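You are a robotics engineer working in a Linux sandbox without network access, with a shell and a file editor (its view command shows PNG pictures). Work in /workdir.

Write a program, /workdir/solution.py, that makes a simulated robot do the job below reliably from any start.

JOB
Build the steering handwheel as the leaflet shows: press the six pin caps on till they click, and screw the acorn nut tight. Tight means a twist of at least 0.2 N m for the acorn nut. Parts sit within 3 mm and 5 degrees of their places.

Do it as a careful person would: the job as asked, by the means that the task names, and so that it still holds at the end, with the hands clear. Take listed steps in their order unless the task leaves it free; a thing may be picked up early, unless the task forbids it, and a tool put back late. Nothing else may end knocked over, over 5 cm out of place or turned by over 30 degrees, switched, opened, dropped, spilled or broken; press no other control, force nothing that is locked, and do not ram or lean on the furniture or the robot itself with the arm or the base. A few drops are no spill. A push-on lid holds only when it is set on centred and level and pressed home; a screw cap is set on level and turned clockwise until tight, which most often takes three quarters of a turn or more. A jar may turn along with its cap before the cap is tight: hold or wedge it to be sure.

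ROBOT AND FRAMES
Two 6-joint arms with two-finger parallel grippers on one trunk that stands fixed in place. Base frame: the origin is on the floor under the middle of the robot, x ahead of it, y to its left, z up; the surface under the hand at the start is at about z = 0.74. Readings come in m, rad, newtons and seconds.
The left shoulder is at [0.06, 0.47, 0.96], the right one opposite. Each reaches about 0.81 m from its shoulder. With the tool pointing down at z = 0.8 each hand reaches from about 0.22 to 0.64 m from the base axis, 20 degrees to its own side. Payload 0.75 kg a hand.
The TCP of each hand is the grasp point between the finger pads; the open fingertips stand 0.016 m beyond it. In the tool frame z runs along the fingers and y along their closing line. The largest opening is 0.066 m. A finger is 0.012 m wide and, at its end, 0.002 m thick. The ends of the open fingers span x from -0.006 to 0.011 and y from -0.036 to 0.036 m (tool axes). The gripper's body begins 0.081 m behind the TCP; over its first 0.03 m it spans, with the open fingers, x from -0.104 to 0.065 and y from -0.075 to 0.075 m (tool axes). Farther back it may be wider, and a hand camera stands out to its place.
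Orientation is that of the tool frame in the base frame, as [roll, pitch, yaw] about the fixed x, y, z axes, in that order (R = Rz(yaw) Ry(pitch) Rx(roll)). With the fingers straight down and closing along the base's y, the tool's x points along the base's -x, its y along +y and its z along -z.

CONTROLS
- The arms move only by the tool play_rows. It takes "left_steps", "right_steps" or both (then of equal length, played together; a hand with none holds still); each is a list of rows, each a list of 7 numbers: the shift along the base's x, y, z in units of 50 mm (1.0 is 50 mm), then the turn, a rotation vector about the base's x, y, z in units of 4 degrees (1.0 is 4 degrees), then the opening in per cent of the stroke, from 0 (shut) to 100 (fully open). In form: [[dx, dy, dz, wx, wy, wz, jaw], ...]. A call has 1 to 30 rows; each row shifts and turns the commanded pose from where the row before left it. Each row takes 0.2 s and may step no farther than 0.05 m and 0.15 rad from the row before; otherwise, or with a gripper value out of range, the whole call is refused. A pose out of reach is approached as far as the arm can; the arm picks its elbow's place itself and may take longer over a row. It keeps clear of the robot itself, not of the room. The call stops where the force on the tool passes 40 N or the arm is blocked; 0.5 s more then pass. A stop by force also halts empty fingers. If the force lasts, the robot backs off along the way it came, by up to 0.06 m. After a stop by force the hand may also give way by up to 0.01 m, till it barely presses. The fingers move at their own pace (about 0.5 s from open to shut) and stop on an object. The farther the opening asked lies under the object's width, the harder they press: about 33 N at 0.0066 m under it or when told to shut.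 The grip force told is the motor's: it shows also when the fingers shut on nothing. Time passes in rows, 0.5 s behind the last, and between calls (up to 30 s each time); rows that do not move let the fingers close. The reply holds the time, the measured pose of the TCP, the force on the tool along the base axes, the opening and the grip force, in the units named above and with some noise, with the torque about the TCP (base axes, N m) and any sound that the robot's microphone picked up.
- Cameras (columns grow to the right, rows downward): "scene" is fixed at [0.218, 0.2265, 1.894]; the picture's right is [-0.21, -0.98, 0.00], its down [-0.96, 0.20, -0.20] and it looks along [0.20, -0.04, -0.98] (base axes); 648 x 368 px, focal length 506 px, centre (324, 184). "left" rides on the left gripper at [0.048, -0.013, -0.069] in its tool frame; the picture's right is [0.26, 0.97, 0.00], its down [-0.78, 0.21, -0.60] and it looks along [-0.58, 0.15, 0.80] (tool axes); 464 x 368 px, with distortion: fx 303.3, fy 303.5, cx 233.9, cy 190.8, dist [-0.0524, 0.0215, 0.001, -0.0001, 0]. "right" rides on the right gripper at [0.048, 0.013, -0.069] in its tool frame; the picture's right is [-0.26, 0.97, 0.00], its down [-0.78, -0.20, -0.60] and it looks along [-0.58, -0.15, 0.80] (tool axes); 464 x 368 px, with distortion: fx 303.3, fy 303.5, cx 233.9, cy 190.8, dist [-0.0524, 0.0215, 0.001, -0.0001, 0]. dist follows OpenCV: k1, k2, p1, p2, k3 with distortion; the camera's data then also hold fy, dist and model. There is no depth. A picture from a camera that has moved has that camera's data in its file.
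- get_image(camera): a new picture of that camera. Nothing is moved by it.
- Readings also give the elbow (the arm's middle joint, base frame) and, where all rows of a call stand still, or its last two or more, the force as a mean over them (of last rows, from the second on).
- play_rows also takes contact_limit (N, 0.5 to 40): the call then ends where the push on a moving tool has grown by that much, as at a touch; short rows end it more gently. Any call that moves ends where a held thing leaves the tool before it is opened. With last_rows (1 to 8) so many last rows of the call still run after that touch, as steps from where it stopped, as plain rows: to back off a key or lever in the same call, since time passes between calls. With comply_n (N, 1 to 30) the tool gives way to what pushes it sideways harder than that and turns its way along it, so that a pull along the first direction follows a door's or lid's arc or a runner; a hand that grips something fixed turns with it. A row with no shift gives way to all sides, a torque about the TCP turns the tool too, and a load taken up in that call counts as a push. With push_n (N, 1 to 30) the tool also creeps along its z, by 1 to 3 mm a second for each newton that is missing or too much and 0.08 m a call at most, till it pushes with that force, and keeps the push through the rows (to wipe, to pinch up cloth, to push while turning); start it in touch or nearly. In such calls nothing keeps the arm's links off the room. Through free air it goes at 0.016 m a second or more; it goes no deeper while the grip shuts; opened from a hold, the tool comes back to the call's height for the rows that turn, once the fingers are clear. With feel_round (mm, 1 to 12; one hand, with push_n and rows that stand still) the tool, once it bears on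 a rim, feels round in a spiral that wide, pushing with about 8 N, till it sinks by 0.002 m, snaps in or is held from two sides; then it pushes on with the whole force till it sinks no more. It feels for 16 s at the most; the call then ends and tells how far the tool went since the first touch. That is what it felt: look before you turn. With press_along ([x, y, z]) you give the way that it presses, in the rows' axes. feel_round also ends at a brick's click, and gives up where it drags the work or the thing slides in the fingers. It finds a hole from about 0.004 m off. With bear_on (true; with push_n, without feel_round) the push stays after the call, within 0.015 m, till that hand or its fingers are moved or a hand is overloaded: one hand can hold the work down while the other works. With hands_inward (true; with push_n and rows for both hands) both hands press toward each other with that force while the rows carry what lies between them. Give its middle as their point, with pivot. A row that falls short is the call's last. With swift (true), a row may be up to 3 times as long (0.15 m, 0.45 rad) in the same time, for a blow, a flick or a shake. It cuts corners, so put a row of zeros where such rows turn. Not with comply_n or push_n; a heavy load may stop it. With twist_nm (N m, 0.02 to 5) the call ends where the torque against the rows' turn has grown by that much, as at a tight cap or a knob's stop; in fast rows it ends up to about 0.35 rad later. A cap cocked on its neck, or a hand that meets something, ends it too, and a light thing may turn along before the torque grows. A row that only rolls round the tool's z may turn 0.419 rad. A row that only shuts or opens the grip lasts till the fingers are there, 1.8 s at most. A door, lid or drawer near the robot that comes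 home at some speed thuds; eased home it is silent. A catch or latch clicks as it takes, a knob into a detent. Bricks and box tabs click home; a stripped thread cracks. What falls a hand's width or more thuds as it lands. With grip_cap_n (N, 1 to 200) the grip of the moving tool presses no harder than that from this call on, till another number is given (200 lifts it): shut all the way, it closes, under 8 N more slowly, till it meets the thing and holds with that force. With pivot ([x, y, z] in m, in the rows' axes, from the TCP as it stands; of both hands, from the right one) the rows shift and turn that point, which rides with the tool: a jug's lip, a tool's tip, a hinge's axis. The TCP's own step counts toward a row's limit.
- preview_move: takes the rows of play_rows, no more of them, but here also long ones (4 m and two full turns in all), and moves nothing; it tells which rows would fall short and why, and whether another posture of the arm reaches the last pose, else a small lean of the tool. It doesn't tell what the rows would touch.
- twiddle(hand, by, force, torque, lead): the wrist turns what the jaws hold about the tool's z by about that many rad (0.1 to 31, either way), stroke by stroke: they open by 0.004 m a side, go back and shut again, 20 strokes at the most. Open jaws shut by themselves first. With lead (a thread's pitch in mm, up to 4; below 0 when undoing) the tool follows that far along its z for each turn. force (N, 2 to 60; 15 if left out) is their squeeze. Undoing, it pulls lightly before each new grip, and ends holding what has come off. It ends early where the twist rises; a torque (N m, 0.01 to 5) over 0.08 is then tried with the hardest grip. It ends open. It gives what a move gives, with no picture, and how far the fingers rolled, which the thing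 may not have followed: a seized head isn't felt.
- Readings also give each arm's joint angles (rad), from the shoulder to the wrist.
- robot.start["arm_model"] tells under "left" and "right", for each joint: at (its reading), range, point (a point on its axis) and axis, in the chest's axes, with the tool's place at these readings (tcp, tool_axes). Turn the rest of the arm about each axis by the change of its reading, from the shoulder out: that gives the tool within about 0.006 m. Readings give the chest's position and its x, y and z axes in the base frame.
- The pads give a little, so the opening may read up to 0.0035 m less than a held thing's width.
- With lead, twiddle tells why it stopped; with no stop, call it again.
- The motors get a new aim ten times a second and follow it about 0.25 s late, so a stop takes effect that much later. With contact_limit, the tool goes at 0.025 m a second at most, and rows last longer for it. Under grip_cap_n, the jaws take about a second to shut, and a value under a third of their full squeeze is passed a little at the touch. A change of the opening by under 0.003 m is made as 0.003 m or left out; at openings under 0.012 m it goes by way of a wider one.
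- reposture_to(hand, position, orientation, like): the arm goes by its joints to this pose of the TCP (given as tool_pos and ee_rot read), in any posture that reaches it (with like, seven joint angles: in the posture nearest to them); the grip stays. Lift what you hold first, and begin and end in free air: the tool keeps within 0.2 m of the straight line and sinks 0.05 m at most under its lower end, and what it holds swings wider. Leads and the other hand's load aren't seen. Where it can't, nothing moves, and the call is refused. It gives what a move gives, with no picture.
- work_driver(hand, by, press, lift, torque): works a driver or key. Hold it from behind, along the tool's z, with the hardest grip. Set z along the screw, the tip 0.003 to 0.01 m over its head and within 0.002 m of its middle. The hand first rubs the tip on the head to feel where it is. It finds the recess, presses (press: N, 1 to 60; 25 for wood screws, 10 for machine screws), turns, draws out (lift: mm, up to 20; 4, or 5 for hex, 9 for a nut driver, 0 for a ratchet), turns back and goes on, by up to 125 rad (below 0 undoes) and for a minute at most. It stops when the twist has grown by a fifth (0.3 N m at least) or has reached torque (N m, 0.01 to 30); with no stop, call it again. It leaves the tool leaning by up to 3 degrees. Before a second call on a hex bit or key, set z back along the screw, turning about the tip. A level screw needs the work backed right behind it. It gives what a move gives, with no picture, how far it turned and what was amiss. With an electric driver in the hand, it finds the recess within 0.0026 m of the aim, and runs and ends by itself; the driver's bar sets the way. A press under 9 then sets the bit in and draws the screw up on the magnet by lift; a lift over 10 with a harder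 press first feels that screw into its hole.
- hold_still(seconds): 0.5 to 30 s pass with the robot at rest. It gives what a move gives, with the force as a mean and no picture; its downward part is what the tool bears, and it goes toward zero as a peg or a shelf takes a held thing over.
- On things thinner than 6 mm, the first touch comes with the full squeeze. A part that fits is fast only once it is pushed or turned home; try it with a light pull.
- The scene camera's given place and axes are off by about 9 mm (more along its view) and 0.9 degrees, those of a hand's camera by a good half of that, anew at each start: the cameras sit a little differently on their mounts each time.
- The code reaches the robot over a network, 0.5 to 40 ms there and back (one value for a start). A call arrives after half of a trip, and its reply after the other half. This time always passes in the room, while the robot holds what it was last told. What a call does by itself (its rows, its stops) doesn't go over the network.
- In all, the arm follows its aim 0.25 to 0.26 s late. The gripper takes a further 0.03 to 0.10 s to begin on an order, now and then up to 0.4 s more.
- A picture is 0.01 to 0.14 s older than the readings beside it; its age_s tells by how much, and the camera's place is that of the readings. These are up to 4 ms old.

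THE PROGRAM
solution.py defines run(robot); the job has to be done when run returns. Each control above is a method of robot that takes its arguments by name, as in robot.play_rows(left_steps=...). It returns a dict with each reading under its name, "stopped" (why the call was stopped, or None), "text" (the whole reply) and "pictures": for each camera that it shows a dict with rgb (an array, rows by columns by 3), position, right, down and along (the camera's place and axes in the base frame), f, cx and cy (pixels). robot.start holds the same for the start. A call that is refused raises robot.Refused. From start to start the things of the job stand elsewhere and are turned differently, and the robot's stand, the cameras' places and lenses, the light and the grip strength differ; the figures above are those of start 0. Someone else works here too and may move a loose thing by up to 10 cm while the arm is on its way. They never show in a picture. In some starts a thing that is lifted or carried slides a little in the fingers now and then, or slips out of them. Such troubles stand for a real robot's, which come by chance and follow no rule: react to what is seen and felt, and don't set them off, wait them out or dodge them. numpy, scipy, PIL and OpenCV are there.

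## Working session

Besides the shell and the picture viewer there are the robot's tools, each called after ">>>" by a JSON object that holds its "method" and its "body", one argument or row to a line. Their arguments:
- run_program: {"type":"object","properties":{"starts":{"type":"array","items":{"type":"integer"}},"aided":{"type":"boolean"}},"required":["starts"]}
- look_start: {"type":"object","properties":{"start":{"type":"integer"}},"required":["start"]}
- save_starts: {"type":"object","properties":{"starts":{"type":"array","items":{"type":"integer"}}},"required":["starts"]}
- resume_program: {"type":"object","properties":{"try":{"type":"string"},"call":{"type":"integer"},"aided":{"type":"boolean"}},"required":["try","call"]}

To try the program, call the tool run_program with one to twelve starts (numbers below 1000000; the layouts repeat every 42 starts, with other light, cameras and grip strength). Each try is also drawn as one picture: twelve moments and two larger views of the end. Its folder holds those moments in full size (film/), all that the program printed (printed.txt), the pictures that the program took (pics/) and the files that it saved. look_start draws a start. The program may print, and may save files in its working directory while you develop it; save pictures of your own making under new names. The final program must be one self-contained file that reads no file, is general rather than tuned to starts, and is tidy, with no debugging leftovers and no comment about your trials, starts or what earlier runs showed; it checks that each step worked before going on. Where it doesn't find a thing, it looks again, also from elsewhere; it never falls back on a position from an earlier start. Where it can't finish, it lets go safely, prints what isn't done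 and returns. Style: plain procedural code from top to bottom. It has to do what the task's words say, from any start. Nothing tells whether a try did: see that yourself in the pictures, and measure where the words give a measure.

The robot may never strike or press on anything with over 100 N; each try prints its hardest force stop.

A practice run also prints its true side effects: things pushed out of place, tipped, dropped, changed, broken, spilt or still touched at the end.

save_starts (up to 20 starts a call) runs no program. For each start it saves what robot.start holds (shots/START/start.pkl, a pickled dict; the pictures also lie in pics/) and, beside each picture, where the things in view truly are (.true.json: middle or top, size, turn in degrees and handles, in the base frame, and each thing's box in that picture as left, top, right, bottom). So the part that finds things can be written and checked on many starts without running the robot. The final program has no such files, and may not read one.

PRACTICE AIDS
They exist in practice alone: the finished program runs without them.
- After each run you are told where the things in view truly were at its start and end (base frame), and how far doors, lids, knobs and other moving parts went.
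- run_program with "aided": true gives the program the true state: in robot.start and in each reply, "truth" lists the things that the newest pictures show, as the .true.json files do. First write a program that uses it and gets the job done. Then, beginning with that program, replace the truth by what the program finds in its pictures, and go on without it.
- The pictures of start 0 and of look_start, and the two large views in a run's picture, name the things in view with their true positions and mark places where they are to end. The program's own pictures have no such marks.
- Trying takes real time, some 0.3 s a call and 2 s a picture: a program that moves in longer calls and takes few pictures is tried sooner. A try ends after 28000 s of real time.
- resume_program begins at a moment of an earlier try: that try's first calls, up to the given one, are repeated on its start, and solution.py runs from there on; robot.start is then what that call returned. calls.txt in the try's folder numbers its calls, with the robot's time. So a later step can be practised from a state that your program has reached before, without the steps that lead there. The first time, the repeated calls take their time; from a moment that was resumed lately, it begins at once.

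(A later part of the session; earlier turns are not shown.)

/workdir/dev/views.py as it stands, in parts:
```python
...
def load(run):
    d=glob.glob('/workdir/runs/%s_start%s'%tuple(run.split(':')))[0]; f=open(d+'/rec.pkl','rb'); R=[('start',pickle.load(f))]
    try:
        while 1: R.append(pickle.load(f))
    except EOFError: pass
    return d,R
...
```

>>> {"method": "run_program", "body": {
  "starts": [62,64,65,69,70,71,72,73,74,75,76,77],
  "aided": true
}}

```text
start 62: the program ran to its end; ended at 1770 s after 1251 calls; force stops 0; side effects: none; picture: runs/040_start62/film.png
truly, at the start (base frame, m): wheel frame middle [0.448, -0.131, 0.767], turned -90.0 degrees; wheel spoke middle [0.303, -0.448, 0.749], turned -100.0 degrees; wheel spoke middle [0.392, -0.47, 0.749], turned -91.0 degrees; wheel spoke middle [0.445, -0.469, 0.749], turned -89.0 degrees; wheel spoke middle [0.494, -0.395, 0.749], turned -81.0 degrees; wheel spoke middle [0.547, -0.458, 0.749], turned -91.0 degrees; wheel spoke middle [0.601, -0.553, 0.749], turned -98.0 degrees; face ring middle [0.479, 0.232, 0.758], turned -87.0 degrees; hub plate middle [0.394, -0.315, 0.748], turned -5.0 degrees; pin cap middle [0.332, 0.054, 0.748], turned -135.0 degrees; pin cap middle [0.276, -0.014, 0.748], turned 51.0 degrees; pin cap middle [0.625, -0.048, 0.748], turned 73.0 degrees; pin cap middle [0.313, 0.236, 0.748], turned 59.0 degrees; pin cap middle [0.561, 0.028, 0.748], turned -134.0 degrees; pin cap middle [0.325, 0.164, 0.748], turned 88.0 degrees; acorn nut middle [0.269, -0.079, 0.753], turned -179.0 degrees
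truly, at the end (base frame, m): wheel frame middle [0.346, -0.078, 0.767], turned 155.0 degrees; wheel spoke middle [0.263, -0.136, 0.757], turned -145.0 degrees; wheel spoke middle [0.437, -0.12, 0.757], turned -25.0 degrees; wheel spoke middle [0.337, 0.023, 0.757], turned 95.0 degrees; wheel spoke middle [0.254, -0.035, 0.757], turned 155.0 degrees; wheel spoke middle [0.355, -0.179, 0.757], turned -85.0 degrees; wheel spoke middle [0.429, -0.019, 0.757], turned 35.0 degrees; face ring middle [0.346, -0.078, 0.77], turned -25.0 degrees; hub plate middle [0.346, -0.079, 0.774], turned 89.0 degrees; pin cap middle [0.337, 0.03, 0.782], turned -138.0 degrees; pin cap middle [0.444, -0.124, 0.782], turned -98.0 degrees; pin cap middle [0.257, -0.14, 0.782], turned 65.0 degrees; pin cap middle [0.355, -0.186, 0.782], turned 170.0 degrees; pin cap middle [0.248, -0.032, 0.782], turned -100.0 degrees; pin cap middle [0.435, -0.016, 0.782], turned -67.0 degrees; acorn nut middle [0.346, -0.078, 0.798], turned 37.0 degrees
The handwheel is not finished: a nut could not be made fast, and the later steps are not done
sssssS!src+c+c+c+c+c+pn-!-!-!-!-!-!-!-!-!

start 64: the program ran to its end; ended at 1617 s after 1231 calls; force stops 0; side effects: none; picture: runs/040_start64/film.png
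truly, at the start (base frame, m): wheel frame middle [0.525, 0.02, 0.767], turned -90.0 degrees; wheel spoke middle [0.37, -0.333, 0.749], turned 76.0 degrees; wheel spoke middle [0.439, -0.334, 0.749], turned -93.0 degrees; wheel spoke middle [0.498, -0.325, 0.749], turned -91.0 degrees; wheel spoke middle [0.548, -0.313, 0.749], turned -88.0 degrees; wheel spoke middle [0.591, -0.337, 0.749], turned -94.0 degrees; wheel spoke middle [0.639, -0.344, 0.749], turned -88.0 degrees; face ring middle [0.563, 0.392, 0.758], turned -95.0 degrees; hub plate middle [0.501, -0.164, 0.748], turned -95.0 degrees; pin cap middle [0.384, 0.183, 0.748], turned 130.0 degrees; pin cap middle [0.356, 0.102, 0.748], turned -110.0 degrees; pin cap middle [0.373, 0.55, 0.748], turned 7.0 degrees; pin cap middle [0.339, 0.184, 0.748], turned 24.0 degrees; pin cap middle [0.334, -0.044, 0.748], turned -13.0 degrees; pin cap middle [0.499, 0.22, 0.748], turned -62.0 degrees; acorn nut middle [0.446, 0.19, 0.753], turned 149.0 degrees
truly, at the end (base frame, m): wheel frame middle [0.402, -0.067, 0.767], turned 27.0 degrees; wheel spoke middle [0.492, -0.02, 0.757], turned 27.0 degrees; wheel spoke middle [0.397, -0.168, 0.757], turned -92.0 degrees; wheel spoke middle [0.317, -0.013, 0.757], turned 148.0 degrees; wheel spoke middle [0.311, -0.114, 0.757], turned -152.0 degrees; wheel spoke middle [0.487, -0.122, 0.757], turned -33.0 degrees; wheel spoke middle [0.406, 0.035, 0.757], turned 88.0 degrees; face ring middle [0.401, -0.067, 0.77], turned -33.0 degrees; hub plate middle [0.401, -0.067, 0.774], turned -145.0 degrees; pin cap middle [0.31, -0.008, 0.782], turned 173.0 degrees; pin cap middle [0.493, -0.125, 0.782], turned -22.0 degrees; pin cap middle [0.397, -0.175, 0.782],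 turned 94.0 degrees; pin cap middle [0.305, -0.117, 0.782], turned 83.0 degrees; pin cap middle [0.498, -0.017, 0.782], turned 93.0 degrees; pin cap middle [0.406, 0.042, 0.782], turned -112.0 degrees; acorn nut middle [0.402, -0.067, 0.795], turned -99.0 degrees
The handwheel is built.
sssS!sS!ssrc+c+c+c+c+c+pn+

start 65: the program ran to its end; ended at 1468 s after 1152 calls; force stops 0; side effects: none; picture: runs/040_start65/film.png
truly, at the start (base frame, m): wheel frame middle [0.497, -0.027, 0.767], turned -90.0 degrees; wheel spoke middle [0.402, -0.412, 0.749], turned -82.0 degrees; wheel spoke middle [0.322, -0.356, 0.749], turned 104.0 degrees; wheel spoke middle [0.454, -0.38, 0.749], turned -95.0 degrees; wheel spoke middle [0.511, -0.358, 0.749], turned -91.0 degrees; wheel spoke middle [0.547, -0.358, 0.749], turned -91.0 degrees; wheel spoke middle [0.599, -0.31, 0.749], turned -86.0 degrees; face ring middle [0.469, 0.287, 0.758], turned -89.0 degrees; hub plate middle [0.38, -0.207, 0.748], turned -92.0 degrees; pin cap middle [0.312, 0.322, 0.748], turned -136.0 degrees; pin cap middle [0.478, 0.465, 0.748], turned -69.0 degrees; pin cap middle [0.336, 0.098, 0.748], turned -59.0 degrees; pin cap middle [0.317, 0.207, 0.748], turned -92.0 degrees; pin cap middle [0.281, 0.254, 0.748], turned 93.0 degrees; pin cap middle [0.326, 0.033, 0.748], turned -48.0 degrees; acorn nut middle [0.369, 0.506, 0.753], turned -158.0 degrees
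truly, at the end (base frame, m): wheel frame middle [0.371, -0.072, 0.767], turned -99.0 degrees; wheel spoke middle [0.276, -0.109, 0.757], turned -159.0 degrees; wheel spoke middle [0.45, -0.136, 0.757], turned -39.0 degrees; wheel spoke middle [0.387, 0.028, 0.757], turned 81.0 degrees; wheel spoke middle [0.355, -0.173, 0.757], turned -99.0 degrees; wheel spoke middle [0.293, -0.009, 0.757], turned 141.0 degrees; wheel spoke middle [0.466, -0.036, 0.757], turned 21.0 degrees; face ring middle [0.371, -0.072, 0.77], turned 81.0 degrees; hub plate middle [0.371, -0.072, 0.774], turned -169.0 degrees; pin cap middle [0.472, -0.033, 0.782], turned 65.0 degrees; pin cap middle [0.287, -0.004, 0.782], turned -13.0 degrees; pin cap middle [0.27, -0.111, 0.782], turned 7.0 degrees; pin cap middle [0.355, -0.179, 0.782], turned 58.0 degrees; pin cap middle [0.456, -0.14, 0.782], turned -134.0 degrees; pin cap middle [0.388, 0.035, 0.782], turned -43.0 degrees; acorn nut middle [0.371, -0.072, 0.795], turned -166.0 degrees
The handwheel is built.
ssssS!ssrc+c+c+c+c+c+pn+

start 69: the program ran to its end; ended at 1473 s after 1130 calls; force stops 0; side effects: none; picture: runs/040_start69/film.png
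truly, at the start (base frame, m): wheel frame middle [0.595, -0.041, 0.767], turned -91.0 degrees; wheel spoke middle [0.353, -0.385, 0.749], turned -94.0 degrees; wheel spoke middle [0.295, -0.375, 0.749], turned -90.0 degrees; wheel spoke middle [0.423, -0.298, 0.749], turned -111.0 degrees; wheel spoke middle [0.5, -0.373, 0.749], turned -89.0 degrees; wheel spoke middle [0.537, -0.345, 0.749], turned -90.0 degrees; wheel spoke middle [0.602, -0.274, 0.749], turned -90.0 degrees; face ring middle [0.426, 0.324, 0.758], turned -89.0 degrees; hub plate middle [0.399, -0.14, 0.748], turned -110.0 degrees; pin cap middle [0.443, 0.021, 0.748], turned 174.0 degrees; pin cap middle [0.275, 0.296, 0.748], turned 77.0 degrees; pin cap middle [0.276, 0.423, 0.748], turned -100.0 degrees; pin cap middle [0.365, 0.013, 0.748], turned -118.0 degrees; pin cap middle [0.298, 0.17, 0.748], turned -45.0 degrees; pin cap middle [0.347, -0.047, 0.748], turned 31.0 degrees; acorn nut middle [0.42, 0.116, 0.753], turned 4.0 degrees
truly, at the end (base frame, m): wheel frame middle [0.374, -0.05, 0.767], turned -85.0 degrees; wheel spoke middle [0.282, -0.008, 0.757], turned 155.0 degrees; wheel spoke middle [0.384, -0.152, 0.757], turned -85.0 degrees; wheel spoke middle [0.457, 0.009, 0.757], turned 35.0 degrees; wheel spoke middle [0.365, 0.051, 0.757], turned 95.0 degrees; wheel spoke middle [0.292, -0.108, 0.757], turned -145.0 degrees; wheel spoke middle [0.467, -0.093, 0.757], turned -25.0 degrees; face ring middle [0.374, -0.05, 0.77], turned -25.0 degrees; hub plate middle [0.374, -0.05, 0.774], turned -115.0 degrees; pin cap middle [0.286, -0.113, 0.782], turned -52.0 degrees; pin cap middle [0.384, -0.158, 0.782], turned 26.0 degrees; pin cap middle [0.276, -0.005, 0.782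], turned -79.0 degrees; pin cap middle [0.364, 0.058, 0.782], turned -177.0 degrees; acorn nut middle [0.374, -0.05, 0.795], turned 25.0 degrees; ring rest middle [0.425, 0.324, 0.747], turned -89.0 degrees
The handwheel is built.
ssssssrc+c+c+c+c+c+pn+

start 70: the program ran to its end; ended at 1692 s after 1200 calls; force stops 0; side effects: none; picture: runs/040_start70/film.png
truly, at the start (base frame, m): wheel frame middle [0.525, -0.03, 0.767], turned -90.0 degrees; wheel spoke middle [0.397, -0.358, 0.749], turned -89.0 degrees; wheel spoke middle [0.447, -0.362, 0.749], turned -91.0 degrees; wheel spoke middle [0.497, -0.358, 0.749], turned -90.0 degrees; wheel spoke middle [0.551, -0.224, 0.749], turned 0.0 degrees; wheel spoke middle [0.33, -0.355, 0.749], turned 106.0 degrees; wheel spoke middle [0.647, -0.362, 0.749], turned -89.0 degrees; face ring middle [0.54, 0.305, 0.758], turned -90.0 degrees; hub plate middle [0.38, -0.215, 0.748], turned -93.0 degrees; pin cap middle [0.386, 0.307, 0.748], turned 44.0 degrees; pin cap middle [0.367, 0.446, 0.748], turned -55.0 degrees; pin cap middle [0.315, 0.117, 0.748], turned -106.0 degrees; pin cap middle [0.421, 0.122, 0.748], turned -15.0 degrees; pin cap middle [0.323, -0.101, 0.748], turned -75.0 degrees; pin cap middle [0.346, 0.127, 0.748], turned 5.0 degrees; acorn nut middle [0.328, 0.01, 0.753], turned 129.0 degrees
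truly, at the end (base frame, m): wheel frame middle [0.395, -0.055, 0.767], turned -94.0 degrees; wheel spoke middle [0.31, 0.002, 0.757], turned 147.0 degrees; wheel spoke middle [0.487, -0.009, 0.757], turned 26.0 degrees; wheel spoke middle [0.48, -0.111, 0.757], turned -34.0 degrees; wheel spoke middle [0.305, -0.099, 0.757], turned -153.0 degrees; wheel spoke middle [0.389, -0.155, 0.757], turned -93.0 degrees; wheel spoke middle [0.402, 0.047, 0.757], turned 86.0 degrees; face ring middle [0.395, -0.055, 0.77], turned 86.0 degrees; hub plate middle [0.395, -0.055, 0.774], turned 122.0 degrees; pin cap middle [0.389, -0.163, 0.782], turned 128.0 degrees; pin cap middle [0.492, -0.006, 0.782], turned 89.0 degrees; pin cap middle [0.486, -0.114, 0.782], turned 141.0 degrees; pin cap middle [0.402, 0.054, 0.782], turned -22.0 degrees; pin cap middle [0.305, 0.005, 0.782], turned 100.0 degrees; pin cap middle [0.298, -0.103, 0.782], turned 169.0 degrees; acorn nut middle [0.395, -0.055, 0.795], turned 132.0 degrees
The handwheel is built.
S!ssssssrc+c+c+c+c+c+pn+

start 71: the program ran to its end; ended at 1431 s after 1060 calls; force stops 0; side effects: none; picture: runs/040_start71/film.png
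truly, at the start (base frame, m): wheel frame middle [0.473, -0.111, 0.767], turned -85.0 degrees; wheel spoke middle [0.324, -0.495, 0.749], turned -105.0 degrees; wheel spoke middle [0.391, -0.472, 0.749], turned -87.0 degrees; wheel spoke middle [0.431, -0.434, 0.749], turned -92.0 degrees; wheel spoke middle [0.487, -0.463, 0.749], turned -83.0 degrees; wheel spoke middle [0.558, -0.442, 0.749], turned -97.0 degrees; wheel spoke middle [0.539, -0.282, 0.749], turned 5.0 degrees; face ring middle [0.47, 0.233, 0.758], turned -94.0 degrees; hub plate middle [0.332, -0.316, 0.748], turned -88.0 degrees; pin cap middle [0.311, 0.29, 0.748], turned -13.0 degrees; pin cap middle [0.357, 0.414, 0.748], turned 34.0 degrees; pin cap middle [0.33, 0.055, 0.748], turned 39.0 degrees; pin cap middle [0.276, 0.107, 0.748], turned -138.0 degrees; pin cap middle [0.281, -0.147, 0.748], turned 77.0 degrees; pin cap middle [0.276, 0.068, 0.748], turned -107.0 degrees; acorn nut middle [0.301, -0.011, 0.753], turned 12.0 degrees
truly, at the end (base frame, m): wheel frame middle [0.358, -0.092, 0.767], turned 132.0 degrees; wheel spoke middle [0.29, -0.016, 0.757], turned 132.0 degrees; wheel spoke middle [0.457, -0.072, 0.757], turned 12.0 degrees; wheel spoke middle [0.326, -0.189, 0.757], turned -108.0 degrees; wheel spoke middle [0.389, 0.004, 0.757], turned 72.0 degrees; wheel spoke middle [0.425, -0.168, 0.757], turned -48.0 degrees; wheel spoke middle [0.258, -0.113, 0.757], turned -169.0 degrees; face ring middle [0.358, -0.092, 0.77], turned -108.0 degrees; hub plate middle [0.358, -0.093, 0.774], turned -82.0 degrees; pin cap middle [0.324, -0.195, 0.782], turned 65.0 degrees; pin cap middle [0.252, -0.114, 0.782], turned 57.0 degrees; pin cap middle [0.286, -0.011, 0.782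], turned 41.0 degrees; pin cap middle [0.392, 0.011, 0.782], turned 142.0 degrees; pin cap middle [0.464, -0.07, 0.782], turned 116.0 degrees; pin cap middle [0.43, -0.173, 0.782], turned 79.0 degrees; acorn nut middle [0.358, -0.092, 0.795], turned -61.0 degrees
The handwheel is built.
ssssssrc+c+c+c+c+c+pn+

start 72: the program ran to its end; ended at 1415 s after 1070 calls; force stops 0; side effects: none; picture: runs/040_start72/film.png
truly, at the start (base frame, m): wheel frame middle [0.51, -0.18, 0.767], turned -91.0 degrees; wheel spoke middle [0.282, -0.62, 0.749], turned 92.0 degrees; wheel spoke middle [0.371, -0.646, 0.749], turned -67.0 degrees; wheel spoke middle [0.445, -0.526, 0.749], turned 88.0 degrees; wheel spoke middle [0.493, -0.469, 0.749], turned -87.0 degrees; wheel spoke middle [0.544, -0.519, 0.749], turned -83.0 degrees; wheel spoke middle [0.607, -0.551, 0.749], turned -84.0 degrees; face ring middle [0.499, 0.159, 0.758], turned -94.0 degrees; hub plate middle [0.343, -0.403, 0.748], turned -115.0 degrees; pin cap middle [0.305, 0.277, 0.748], turned -155.0 degrees; pin cap middle [0.288, 0.138, 0.748], turned 169.0 degrees; pin cap middle [0.34, -0.012, 0.748], turned -4.0 degrees; pin cap middle [0.451, -0.016, 0.748], turned -108.0 degrees; pin cap middle [0.407, 0.384, 0.748], turned 85.0 degrees; pin cap middle [0.326, -0.141, 0.748], turned -53.0 degrees; acorn nut middle [0.305, 0.067, 0.753], turned -178.0 degrees
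truly, at the end (base frame, m): wheel frame middle [0.377, -0.151, 0.767], turned -2.0 degrees; wheel spoke middle [0.478, -0.153, 0.757], turned -2.0 degrees; wheel spoke middle [0.324, -0.238, 0.757], turned -122.0 degrees; wheel spoke middle [0.329, -0.061, 0.757], turned 118.0 degrees; wheel spoke middle [0.43, -0.064, 0.757], turned 58.0 degrees; wheel spoke middle [0.276, -0.148, 0.757], turned 178.0 degrees; wheel spoke middle [0.425, -0.24, 0.757], turned -62.0 degrees; face ring middle [0.377, -0.15, 0.77], turned -2.0 degrees; hub plate middle [0.377, -0.15, 0.774], turned -152.0 degrees; pin cap middle [0.268, -0.148, 0.782], turned -87.0 degrees; pin cap middle [0.428, -0.246, 0.782], turned -13.0 degrees; pin cap middle [0.434, -0.058, 0.782], turned -75.0 degrees; pin cap middle [0.325, -0.055, 0.782], turned -65.0 degrees; pin cap middle [0.32, -0.243, 0.782], turned 159.0 degrees; pin cap middle [0.485, -0.154, 0.782], turned -6.0 degrees; acorn nut middle [0.377, -0.151, 0.795], turned 168.0 degrees
The handwheel is built.
ssssssrc+c+c+c+c+c-!+pn+

start 73: the program ran to its end; ended at 1458 s after 1120 calls; force stops 0; side effects: none; picture: runs/040_start73/film.png
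truly, at the start (base frame, m): wheel frame middle [0.475, -0.08, 0.767], turned -90.0 degrees; wheel spoke middle [0.406, -0.456, 0.749], turned -93.0 degrees; wheel spoke middle [0.3, -0.435, 0.749], turned -81.0 degrees; wheel spoke middle [0.452, -0.442, 0.749], turned -93.0 degrees; wheel spoke middle [0.501, -0.433, 0.749], turned -91.0 degrees; wheel spoke middle [0.576, -0.471, 0.749], turned 116.0 degrees; wheel spoke middle [0.464, -0.256, 0.749], turned -15.0 degrees; face ring middle [0.493, 0.294, 0.758], turned -87.0 degrees; hub plate middle [0.309, -0.252, 0.748], turned -92.0 degrees; pin cap middle [0.313, 0.474, 0.748], turned -156.0 degrees; pin cap middle [0.361, 0.125, 0.748], turned 114.0 degrees; pin cap middle [0.305, 0.337, 0.748], turned -167.0 degrees; pin cap middle [0.283, -0.042, 0.748], turned 115.0 degrees; pin cap middle [0.324, 0.076, 0.748], turned 63.0 degrees; pin cap middle [0.44, 0.101, 0.748], turned -158.0 degrees; acorn nut middle [0.301, -0.12, 0.753], turned -140.0 degrees
truly, at the end (base frame, m): wheel frame middle [0.373, -0.065, 0.767], turned -25.0 degrees; wheel spoke middle [0.282, -0.022, 0.757], turned 154.0 degrees; wheel spoke middle [0.457, -0.008, 0.757], turned 35.0 degrees; wheel spoke middle [0.381, -0.167, 0.757], turned -85.0 degrees; wheel spoke middle [0.464, -0.109, 0.757], turned -25.0 degrees; wheel spoke middle [0.289, -0.124, 0.757], turned -145.0 degrees; wheel spoke middle [0.365, 0.035, 0.757], turned 95.0 degrees; face ring middle [0.373, -0.066, 0.77], turned -146.0 degrees; hub plate middle [0.321, -0.581, 0.748], turned -113.0 degrees; pin cap middle [0.315, 0.476, 0.748], turned -153.0 degrees; pin cap middle [0.34, 0.17, 0.748], turned 163.0 degrees; pin cap middle [0.307, 0.336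, 0.748], turned -168.0 degrees; pin cap middle [0.299, 0.152, 0.748], turned 89.0 degrees; pin cap middle [0.3, 0.201, 0.748], turned 117.0 degrees; pin cap middle [0.392, 0.159, 0.748], turned -115.0 degrees; acorn nut middle [0.346, -0.393, 0.753], turned -140.0 degrees
The handwheel is not finished: a cap could not be fitted, and the later steps are not done
ssssS!sS!srC!C!C!C!C!C!C!C!C!

start 74: the program ran to its end; ended at 1606 s after 1131 calls; force stops 0; side effects: none; picture: runs/040_start74/film.png
truly, at the start (base frame, m): wheel frame middle [0.538, -0.024, 0.767], turned -88.0 degrees; wheel spoke middle [0.387, -0.375, 0.749], turned -84.0 degrees; wheel spoke middle [0.434, -0.402, 0.749], turned -89.0 degrees; wheel spoke middle [0.336, -0.423, 0.749], turned -95.0 degrees; wheel spoke middle [0.496, -0.375, 0.749], turned 75.0 degrees; wheel spoke middle [0.585, -0.363, 0.749], turned -97.0 degrees; wheel spoke middle [0.656, -0.358, 0.749], turned -86.0 degrees; face ring middle [0.535, 0.262, 0.758], turned -91.0 degrees; hub plate middle [0.398, -0.21, 0.748], turned -95.0 degrees; pin cap middle [0.382, 0.22, 0.748], turned 168.0 degrees; pin cap middle [0.331, 0.182, 0.748], turned -25.0 degrees; pin cap middle [0.376, 0.34, 0.748], turned -24.0 degrees; pin cap middle [0.34, 0.286, 0.748], turned 24.0 degrees; pin cap middle [0.336, -0.051, 0.748], turned 54.0 degrees; pin cap middle [0.378, 0.293, 0.748], turned 170.0 degrees; acorn nut middle [0.374, 0.085, 0.753], turned -67.0 degrees
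truly, at the end (base frame, m): wheel frame middle [0.412, -0.053, 0.767], turned 31.0 degrees; wheel spoke middle [0.414, -0.154, 0.757], turned -89.0 degrees; wheel spoke middle [0.323, -0.004, 0.757], turned 151.0 degrees; wheel spoke middle [0.499, 0.0, 0.757], turned 31.0 degrees; wheel spoke middle [0.41, 0.048, 0.757], turned 91.0 degrees; wheel spoke middle [0.326, -0.105, 0.757], turned -149.0 degrees; wheel spoke middle [0.502, -0.102, 0.757], turned -29.0 degrees; face ring middle [0.412, -0.053, 0.77], turned -29.0 degrees; hub plate middle [0.412, -0.054, 0.774], turned 110.0 degrees; pin cap middle [0.41, 0.055, 0.782], turned 147.0 degrees; pin cap middle [0.317, -0.001, 0.782], turned -66.0 degrees; pin cap middle [0.507, -0.106, 0.782], turned -180.0 degrees; pin cap middle [0.414, -0.162, 0.782], turned 120.0 degrees; pin cap middle [0.319, -0.109, 0.782], turned 28.0 degrees; pin cap middle [0.505, 0.003, 0.782], turned -8.0 degrees; acorn nut middle [0.412, -0.053, 0.795], turned -69.0 degrees
The handwheel is built.
ssssssrc+c+c+c+c+c+pn+

start 75: the program ran to its end; ended at 1596 s after 1186 calls; force stops 0; side effects: none; picture: runs/040_start75/film.png
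truly, at the start (base frame, m): wheel frame middle [0.519, 0.029, 0.767], turned -90.0 degrees; wheel spoke middle [0.306, -0.376, 0.749], turned -58.0 degrees; wheel spoke middle [0.4, -0.267, 0.749], turned -99.0 degrees; wheel spoke middle [0.457, -0.264, 0.749], turned -88.0 degrees; wheel spoke middle [0.503, -0.237, 0.749], turned -92.0 degrees; wheel spoke middle [0.541, -0.322, 0.749], turned -91.0 degrees; wheel spoke middle [0.602, -0.337, 0.749], turned -88.0 degrees; face ring middle [0.518, 0.353, 0.758], turned -87.0 degrees; hub plate middle [0.313, -0.17, 0.748], turned -94.0 degrees; pin cap middle [0.432, 0.524, 0.748], turned 141.0 degrees; pin cap middle [0.285, 0.401, 0.748], turned -166.0 degrees; pin cap middle [0.36, 0.206, 0.748], turned -108.0 degrees; pin cap middle [0.302, 0.439, 0.748], turned 159.0 degrees; pin cap middle [0.37, 0.145, 0.748], turned 10.0 degrees; pin cap middle [0.322, 0.212, 0.748], turned -17.0 degrees; acorn nut middle [0.334, 0.015, 0.753], turned 83.0 degrees
truly, at the end (base frame, m): wheel frame middle [0.337, -0.066, 0.767], turned 40.0 degrees; wheel spoke middle [0.416, 0.0, 0.757], turned 40.0 degrees; wheel spoke middle [0.355, -0.166, 0.757], turned -80.0 degrees; wheel spoke middle [0.242, -0.03, 0.757], turned 160.0 degrees; wheel spoke middle [0.26, -0.13, 0.757], turned -140.0 degrees; wheel spoke middle [0.32, 0.035, 0.757], turned 100.0 degrees; wheel spoke middle [0.432, -0.1, 0.757], turned -20.0 degrees; face ring middle [0.337, -0.065, 0.77], turned -80.0 degrees; hub plate middle [0.337, -0.066, 0.774], turned 52.0 degrees; pin cap middle [0.319, 0.041, 0.782], turned 54.0 degrees; pin cap middle [0.254, -0.135, 0.782], turned -119.0 degrees; pin cap middle [0.421, 0.004, 0.782], turned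 -170.0 degrees; pin cap middle [0.356, -0.172, 0.782], turned -92.0 degrees; pin cap middle [0.236, -0.028, 0.782], turned 72.0 degrees; pin cap middle [0.439, -0.103, 0.782], turned -144.0 degrees; acorn nut middle [0.337, -0.066, 0.795], turned 62.0 degrees
The handwheel is built.
ssS!ssS!S!sS!src+c+c+c+c+c+pn+

start 76: the program ran to its end; ended at 478 s after 276 calls; force stops 0; side effects: none; picture: runs/040_start76/film.png
truly, at the start (base frame, m): wheel frame middle [0.525, -0.03, 0.767], turned -90.0 degrees; wheel spoke middle [0.394, -0.31, 0.749], turned -91.0 degrees; wheel spoke middle [0.44, -0.361, 0.749], turned -86.0 degrees; wheel spoke middle [0.329, -0.204, 0.749], turned 91.0 degrees; wheel spoke middle [0.517, -0.406, 0.749], turned -82.0 degrees; wheel spoke middle [0.581, -0.263, 0.749], turned -96.0 degrees; wheel spoke middle [0.667, -0.351, 0.749], turned -88.0 degrees; face ring middle [0.54, 0.305, 0.758], turned -90.0 degrees; hub plate middle [0.501, -0.218, 0.748], turned -85.0 degrees; pin cap middle [0.321, 0.31, 0.748], turned 21.0 degrees; pin cap middle [0.366, 0.341, 0.748], turned 3.0 degrees; pin cap middle [0.421, 0.489, 0.748], turned -20.0 degrees; pin cap middle [0.373, 0.423, 0.748], turned 61.0 degrees; pin cap middle [0.376, 0.039, 0.748], turned 95.0 degrees; pin cap middle [0.352, 0.091, 0.748], turned 69.0 degrees; acorn nut middle [0.301, 0.086, 0.753], turned -157.0 degrees
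truly, at the end (base frame, m): wheel frame middle [0.525, -0.03, 0.767], turned -90.0 degrees; wheel spoke middle [0.394, -0.31, 0.749], turned -91.0 degrees; wheel spoke middle [0.44, -0.361, 0.749], turned -86.0 degrees; wheel spoke middle [0.329, -0.204, 0.749], turned 91.0 degrees; wheel spoke middle [0.517, -0.406, 0.749], turned -82.0 degrees; wheel spoke middle [0.581, -0.263, 0.749], turned -96.0 degrees; wheel spoke middle [0.667, -0.351, 0.749], turned -88.0 degrees; face ring middle [0.54, 0.305, 0.758], turned -90.0 degrees; hub plate middle [0.501, -0.218, 0.748], turned -85.0 degrees; pin cap middle [0.321, 0.31, 0.748], turned 21.0 degrees; pin cap middle [0.366, 0.341, 0.748], turned 3.0 degrees; pin cap middle [0.421, 0.489, 0.748], turned -20.0 degrees; pin cap middle [0.373, 0.423, 0.748], turned 61.0 degrees; acorn nut middle [0.301, 0.086, 0.753], turned -157.0 degrees; ring rest middle [0.54, 0.305, 0.747], turned -90.0 degrees
The handwheel is not finished: not found: nut
None

start 77: the program ran to its end; ended at 1003 s after 745 calls; force stops 0; side effects: none; picture: runs/040_start77/film.png
truly, at the start (base frame, m): wheel frame middle [0.529, -0.023, 0.767], turned -1.0 degrees; wheel spoke middle [0.262, -0.363, 0.749], turned -70.0 degrees; wheel spoke middle [0.337, -0.452, 0.749], turned 85.0 degrees; wheel spoke middle [0.414, -0.337, 0.749], turned -102.0 degrees; wheel spoke middle [0.466, -0.213, 0.749], turned -178.0 degrees; wheel spoke middle [0.497, -0.375, 0.749], turned -81.0 degrees; wheel spoke middle [0.546, -0.377, 0.749], turned -90.0 degrees; face ring middle [0.457, 0.302, 0.758], turned -93.0 degrees; hub plate middle [0.264, -0.198, 0.748], turned -85.0 degrees; pin cap middle [0.433,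 0.13, 0.748], turned 105.0 degrees; pin cap middle [0.261, 0.271, 0.748], turned -81.0 degrees; pin cap middle [0.281, 0.41, 0.748], turned 22.0 degrees; pin cap middle [0.527, 0.13, 0.748], turned -23.0 degrees; pin cap middle [0.224, 0.449, 0.748], turned -72.0 degrees; pin cap middle [0.288, 0.055, 0.748], turned 127.0 degrees; acorn nut middle [0.292, 0.322, 0.753], turned 97.0 degrees
truly, at the end (base frame, m): wheel frame middle [0.351, -0.071, 0.767], turned -149.0 degrees; wheel spoke middle [0.349, 0.031, 0.757], turned 91.0 degrees; wheel spoke middle [0.264, -0.123, 0.757], turned -149.0 degrees; wheel spoke middle [0.438, -0.018, 0.757], turned 31.0 degrees; wheel spoke middle [0.353, -0.172, 0.757], turned -89.0 degrees; wheel spoke middle [0.262, -0.022, 0.757], turned 151.0 degrees; face ring middle [0.351, -0.071, 0.77], turned -149.0 degrees; hub plate middle [0.459, -0.55, 0.748], turned -140.0 degrees; pin cap middle [0.444, 0.139, 0.748], turned 147.0 degrees; pin cap middle [0.261, 0.271, 0.748], turned -81.0 degrees; pin cap middle [0.281, 0.41, 0.748], turned 22.0 degrees; pin cap middle [0.527, 0.13, 0.748], turned -23.0 degrees; pin cap middle [0.224, 0.449, 0.748], turned -72.0 degrees; pin cap middle [0.304, 0.148, 0.748], turned 128.0 degrees; acorn nut middle [0.311, -0.291, 0.753], turned 95.0 degrees; ring rest middle [0.456, 0.301, 0.747], turned -92.0 degrees
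The handwheel is not finished: a cap could not be fitted, and the later steps are not done
ssssssrC!C!C!C!C!C!C!C!C!
```

```bash
cd /workdir && cat dev/show.py; python dev/show.py 040:77 | tail -50 | cut -c1-220
```

```text
import sys,re,glob
d=glob.glob('/workdir/runs/%s_start%s'%tuple(sys.argv[1].split(':')))[0]; L=open(d+'/log.txt').read().split('\n'); n=0
rng=[int(x) for x in sys.argv[2:4]]; quiet=len(sys.argv)>4; last=None
for l in L:
    if not l: continue
    note=l.startswith(' ')
    if not note: n=int(l.split()[0])
    s=re.sub(r' +',' ',l).replace('fit_part>','').replace('>move','').replace('[ ','[').replace('true-est','e').replace(' tilt 0','').replace('play ','').replace('-0. ','0 ').replace('0. ','0 ')
    s=re.sub(r'STOP stopped in row \d+ \(\w+ hand\): (.{0,42}).*',r'STOP \1',s)
    if rng:
        if rng[0]<=n<=rng[1] and ' get_ ' not in l and s!=last and (note or not quiet or 'STOP' in l or 'HEARD' in l): print(s[:140])
        last=s
    elif ('STOP' in l and 'twist' not in l) or ('HEARD' in l and 'HEARD snap'!=l[l.index('HEARD'):].strip()) or (note and re.search(r'False|None|error ',l) and 'seat_error' not in l and not re.match(r' +(close_on|relocate|thread_on|pick)',l)) or 'seat_error' in l and 'None' in l or re.match(r' +thread_on False',l):
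        print((str(n) if note else '')+s[:125])
98 confirm cap False q0.97 e [-139 -106 0] yaw -0
104 confirm cap False q0.97 e [-120 47 0] yaw -0
197 track plate False #510 q0.07 n9 d[0.2 -0.7 0.2 0 0 0 ] e [44 -33 0] yaw 0
707 fit_part cap False
707 fit_part cap False
724 fit_part cap False
724 fit_part cap False
724 fit_part cap False
724 fit_part cap False
724 fit_part cap False
724 fit_part cap False
742 fit_part cap False
```

```bash
cd /workdir && grep -n "twid" runs/040_start62/log.txt | cut -c1-420; n=$(grep -n "twid" runs/040_start62/log.txt | tail -1 | cut -d: -f1); sed -n "$n,$((n+50))p" runs/040_start62/log.txt | cut -c1-200
```

```text
1608:1121 1370s twid r screw_down p[349 -76 807] F[-1 -2  0] w39.4 | fingers rolled: 9.425 / strokes: 5
1625:1134 1433s twid r screw_down p[348 -76 810] F[-1 -2  0] w39.4 | fingers rolled: 9.425 / strokes: 6
1642:1147 1512s twid r screw_down p[347 -80 793] F[0 0 0] w40.3 | fingers rolled: 9.425 / strokes: 6
1147 1512s twid r screw_down p[347 -80 793] F[0 0 0] w40.3 | fingers rolled: 9.425 / strokes: 6
1148 1513s play r screw_down>let_go>set_jaw p[347 -80 793] F[ 1 -1  0] w54.2
1149 1515s play r screw_down>let_go>move p[347 -78 856] F[ 0  1 -2] w54.2
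1150 1520s play r close_on>travel>move p[348 -79 871] F[ 0 -2 -1] w66.0
1151 0s get_ r close_on
     track_wheel True #703 q0.78 n755 d[ 1.9  0.2 -0.   0.1  0.  -0.5] true-est [-2 -2  0] yaw 0 tilt 0
1152 1522s play r close_on>move p[347 -78 831] F[0 0 2] w40.0
1153 0s get_ r close_on
     track_wheel True #704 q0.77 n545 d[ 0.  -0.1  0.2  0.   0.   0.1] true-est [-2 -2  0] yaw 0 tilt 0
1154 1524s play r close_on>move p[345 -81 819] F[-1 -1  2] w40.0
1155 1524s play r descend p[347 -83 812] F[0 0 1] w40.0
     descend [ 1.3 -2.8 10.5  2.8] F1
     close_on False
1156 1526s play r screw_down>let_go>set_jaw p[347 -83 812] F[ 0 -1  1] w53.9
1157 1527s play r screw_down>let_go>move p[348 -86 868] F[ 0  0 -2] w53.9
1158 1533s play r find_wheel>look_at>travel>move p[ 308 -132  979] F[1 3 0] w66.0
1159 0s get_ r find_wheel>look_at
     find_wheel True
1160 0s get_ r on_seat
     track_wheel True #712 q0.78 n1263 d[-1.3 -0.3 -0.1 -0.  -0.   0.1] true-est [-3 -4  0] yaw -0 tilt 0
     seat_error nut [-0.2  0.  -0.8 -0.1  0.2 10.8] #713 q0.78 n90 d[-0.2  0.  -0.8 -0.1  0.2 10.8]
     on_seat True
     screw_down False
     fasten nut False
1161 1549s play r close_on>travel>move p[346 -83 864] F[0 1 1] w66.0
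1162 0s get_ r close_on
     track_wheel True #714 q0.80 n767 d[ 1.2  0.5  0.5  0.1  0.  -0.2] true-est [-2 -2  0] yaw 0 tilt 0
1163 1551s play r close_on>move p[346 -81 831] F[0 0 1] w40.0
1164 0s get_ r close_on
     track_wheel True #715 q0.76 n523 d[-0.2  0.   0.  -0.   0.   0.1] true-est [-2 -3  0] yaw 0 tilt 0
1165 1552s play r close_on>move p[346 -80 820] F[0 0 0] w40.0
1166 1553s play r descend p[347 -81 813] F[1 1 2] w40.0
     descend [ 1.7 -1.  11.3  3.2] F2
     close_on False
1167 1554s play r screw_down>let_go>set_jaw p[347 -81 812] F[0 0 1] w53.9
1168 1556s play r screw_down>let_go>move p[346 -84 867] F[ 1  0 -1] w53.9
1169 1562s play r find_wheel>look_at>travel>move p[ 308 -134  979] F[2 4 0] w66.0
1170 0s get_ r find_wheel>look_at
     find_wheel True
1171 0s get_ r on_seat
     track_wheel True #723 q0.80 n1288 d[-0.3  0.1 -0.5  0.  -0.1 -0. ] true-est [-2 -3  1] yaw 0 tilt 0
     seat_error nut [-0.2  0.1 -0.3 -0.1  0.3 10.4] #724 q0.82 n95 d[-0.2  0.1 -0.3 -0.1  0.3 10.4]
     on_seat True
     screw_down False
     fasten nut False
1172 1577s play r close_on>travel>move p[343 -84 862] F[-1 -2  0] w66.0
1173 0s get_ r close_on
     track_wheel True #725 q0.77 n713 d[ 0.2  0.3  0.9  0.1  0.  -0.1] true-est [-2 -2  0] yaw 0 tilt 0
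1174 1579s play r close_on>move p[348 -80 832] F[0 0 1] w40.0
1175 0s get_ r close_on
     track_wheel True #726 q0.77 n548 d[ 0.2  0.1 -0.4  0.  -0.   0. ] true-est [-2 -2  0] yaw 0 tilt 0
```

```bash
cd /workdir && sed -n 1590,1642p runs/040_start62/log.txt | cut -c1-170; python - <<'E'
import sys; sys.path.insert(0,'/workdir/dev')
from views import *
d,R=load('040:62')
for n in (1121,1134,1147,1154,1155,1166):
    r=R[n][1]; print(n,r['stopped'],np.degrees(r['right_joint angles']).round(1)); 
print(R[1155][1]['text'])
E
```

```text
1111 1321s play r descend p[352 -74 826] F[1 0 0] w25.1
1112 1322s play r descend p[352 -74 823] F[0 0 1] w25.1
1113 1322s play r descend p[352 -74 821] F[0 0 1] w25.1
     descend [ 0.3  0.3 -0.2  0.1] F1
1114 0s get_ r thread_on
     track_held True #696 q0.96 n54 d[ 0.1  0.  -0.1  0.   0.1 -0.1] true-est [-2 -2  0] yaw 0 tilt 1
     track_wheel True #698 q0.74 n290 d[-0.   0.  -0.  -0.  -0.1 -0. ] true-est [-2 -2  0] yaw 0 tilt 0
1115 1324s play r descend p[352 -74 816] F[-1  0  0] w25.1
1116 1325s play r descend p[352 -74 813] F[0 1 0] w25.1
1117 1326s play r descend p[352 -74 810] F[1 0 0] w25.1
     descend [ 0.1 -0.2 -0.8 -0. ] F0
1118 1326s play r descend p[352 -74 806] F[0 0 2] w25.4
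1119 1327s play r descend p[352 -74 806] F[-1 -2  6] w25.1
     descend [-0.2 -0.2  1.4 -0. ] F6
1120 1328s play r descend p[352 -74 806] F[-2 -3  9] w25.1
     descend [-0.2 -0.2  2.3 -0. ] F9
     thread_on True
     fit_part nut True
1121 1370s twid r screw_down p[349 -76 807] F[-1 -2  0] w39.4 | fingers rolled: 9.425 / strokes: 5
1122 1371s play r screw_down>let_go>set_jaw p[349 -76 807] F[-2 -2  0] w53.6
1123 1373s play r screw_down>let_go>move p[351 -75 868] F[ 0  1 -2] w53.6
1124 1377s play r close_on>travel>move p[349 -78 875] F[ 1  0 -1] w65.4
1125 0s get_ r close_on
     track_wheel True #699 q0.81 n783 d[ 0.3  0.6  0.1  0.1 -0.  -0.3] true-est [-2 -2  0] yaw 0 tilt 0
1126 1379s play r close_on>move p[349 -79 836] F[0 1 2] w39.4
1127 0s get_ r close_on
     track_wheel True #700 q0.81 n571 d[-0.1 -0.1 -0.  -0.  -0.   0. ] true-est [-2 -2  0] yaw 0 tilt 0
1128 1380s play r close_on>move p[349 -79 824] F[0 0 1] w39.4
1129 1381s play r descend p[349 -79 816] F[1 0 1] w39.4
1130 1382s play r descend p[349 -78 811] F[0 0 1] w39.4
1131 1382s play r descend p[347 -77 808] F[0 1 2] w39.4
1132 1383s play r descend p[347 -78 805] F[0 0 1] w39.4
     descend [-1.6  0.7 -1.  -0.1] F1
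1133 1384s play r close_on>set_jaw p[348 -78 805] F[ 0 -2  7] w25.1
     close_on True
1134 1433s twid r screw_down p[348 -76 810] F[-1 -2  0] w39.4 | fingers rolled: 9.425 / strokes: 6
1135 1434s play r screw_down>let_go>set_jaw p[348 -76 810] F[0 0 0] w53.6
1136 1436s play r screw_down>let_go>move p[349 -75 870] F[ 0  1 -2] w53.6
1137 1438s play r close_on>travel>move p[351 -77 874] F[3 3 0] w65.4
1138 0s get_ r close_on
     track_wheel True #701 q0.80 n816 d[ 1.2  0.1 -0.   0.1 -0.  -0.2] true-est [-1 -3  0] yaw -0 tilt 0
1139 1440s play r close_on>move p[347 -79 833] F[1 0 2] w39.4
1140 0s get_ r close_on
     track_wheel True #702 q0.82 n571 d[-0.3  0.2 -0.1 -0.  -0.1  0. ] true-est [-2 -3  0] yaw -0 tilt 0
1141 1442s play r close_on>move p[347 -80 822] F[1 1 1] w39.4
1142 1442s play r descend p[348 -79 813] F[0 0 2] w39.4
1143 1443s play r descend p[348 -79 808] F[0 0 1] w39.4
1144 1444s play r descend p[347 -79 805] F[0 1 2] w39.4
1145 1444s play r descend p[347 -80 803] F[ 0 -2  1] w39.4
     descend [-0.8 -1.4 -1.2 -0.1] F1
1146 1446s play r close_on>set_jaw p[347 -80 803] F[-2 -2  4] w25.4
     close_on True
1147 1512s twid r screw_down p[347 -80 793] F[0 0 0] w40.3 | fingers rolled: 9.425 / strokes: 6
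1121 None [54.5 38.6  0.  81.6 -2.  61.  48.5]
1134 None [ 54.8  38.5   0.   81.   -2.5  62.2 108.3]
1147 None [55.1 39.6  0.  82.9 -3.8 59.3 -0.7]
1154 None [ 54.9  36.    0.   84.   -3.   60.6 170.1]
1155 None [ 54.2  36.7   0.   84.   -2.2  60.2 175.2]
1166 None [ 54.4  36.9   0.   83.4  -2.3  60.5 175. ]
time: 1524.5
left_tool_pos: [0.3036, 0.4165, 1.0146]
left_ee_rot: [-3.098, 0.04, -3.082]
left_ft_force: [0.0, 0.0, -0.4]
left_torque: [0.01, -0.02, -0.02]
left_width: 0.066
left_gripper_force: 0.0
left_joint angles: [0.19, -0.384, 0.0, 2.11, 0.033, 1.367, 0.244]
left_elbow: [0.004, 0.4809, 1.26]
right_tool_pos: [0.3469, -0.0828, 0.8122]
right_ee_rot: [3.11, 0.019, 1.047]
right_ft_force: [0.0, -0.4, 1.1]
right_torque: [-0.09, 0.0, -0.03]
right_width: 0.04
right_gripper_force: 0.1
right_joint angles: [0.946, 0.641, 0.0, 1.466, -0.038, 1.051, 3.058]
right_elbow: [0.193, -0.2861, 1.1651]
right hand out of reach, approached as far as the arm can: row 2 (row 2: joint 6 at its end (1 is at the shoulder); short by 0.003 m and 0.052 rad)
right joints allow a turn about the tool's z of: [0.0, -6.109]
chest position: [-0.0001, 0.0002, 0.96]
chest axes: [[1.0, 0.0, 0.0], [0.0, 1.0, 0.0], [0.0, 0.0, 1.0]]
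```

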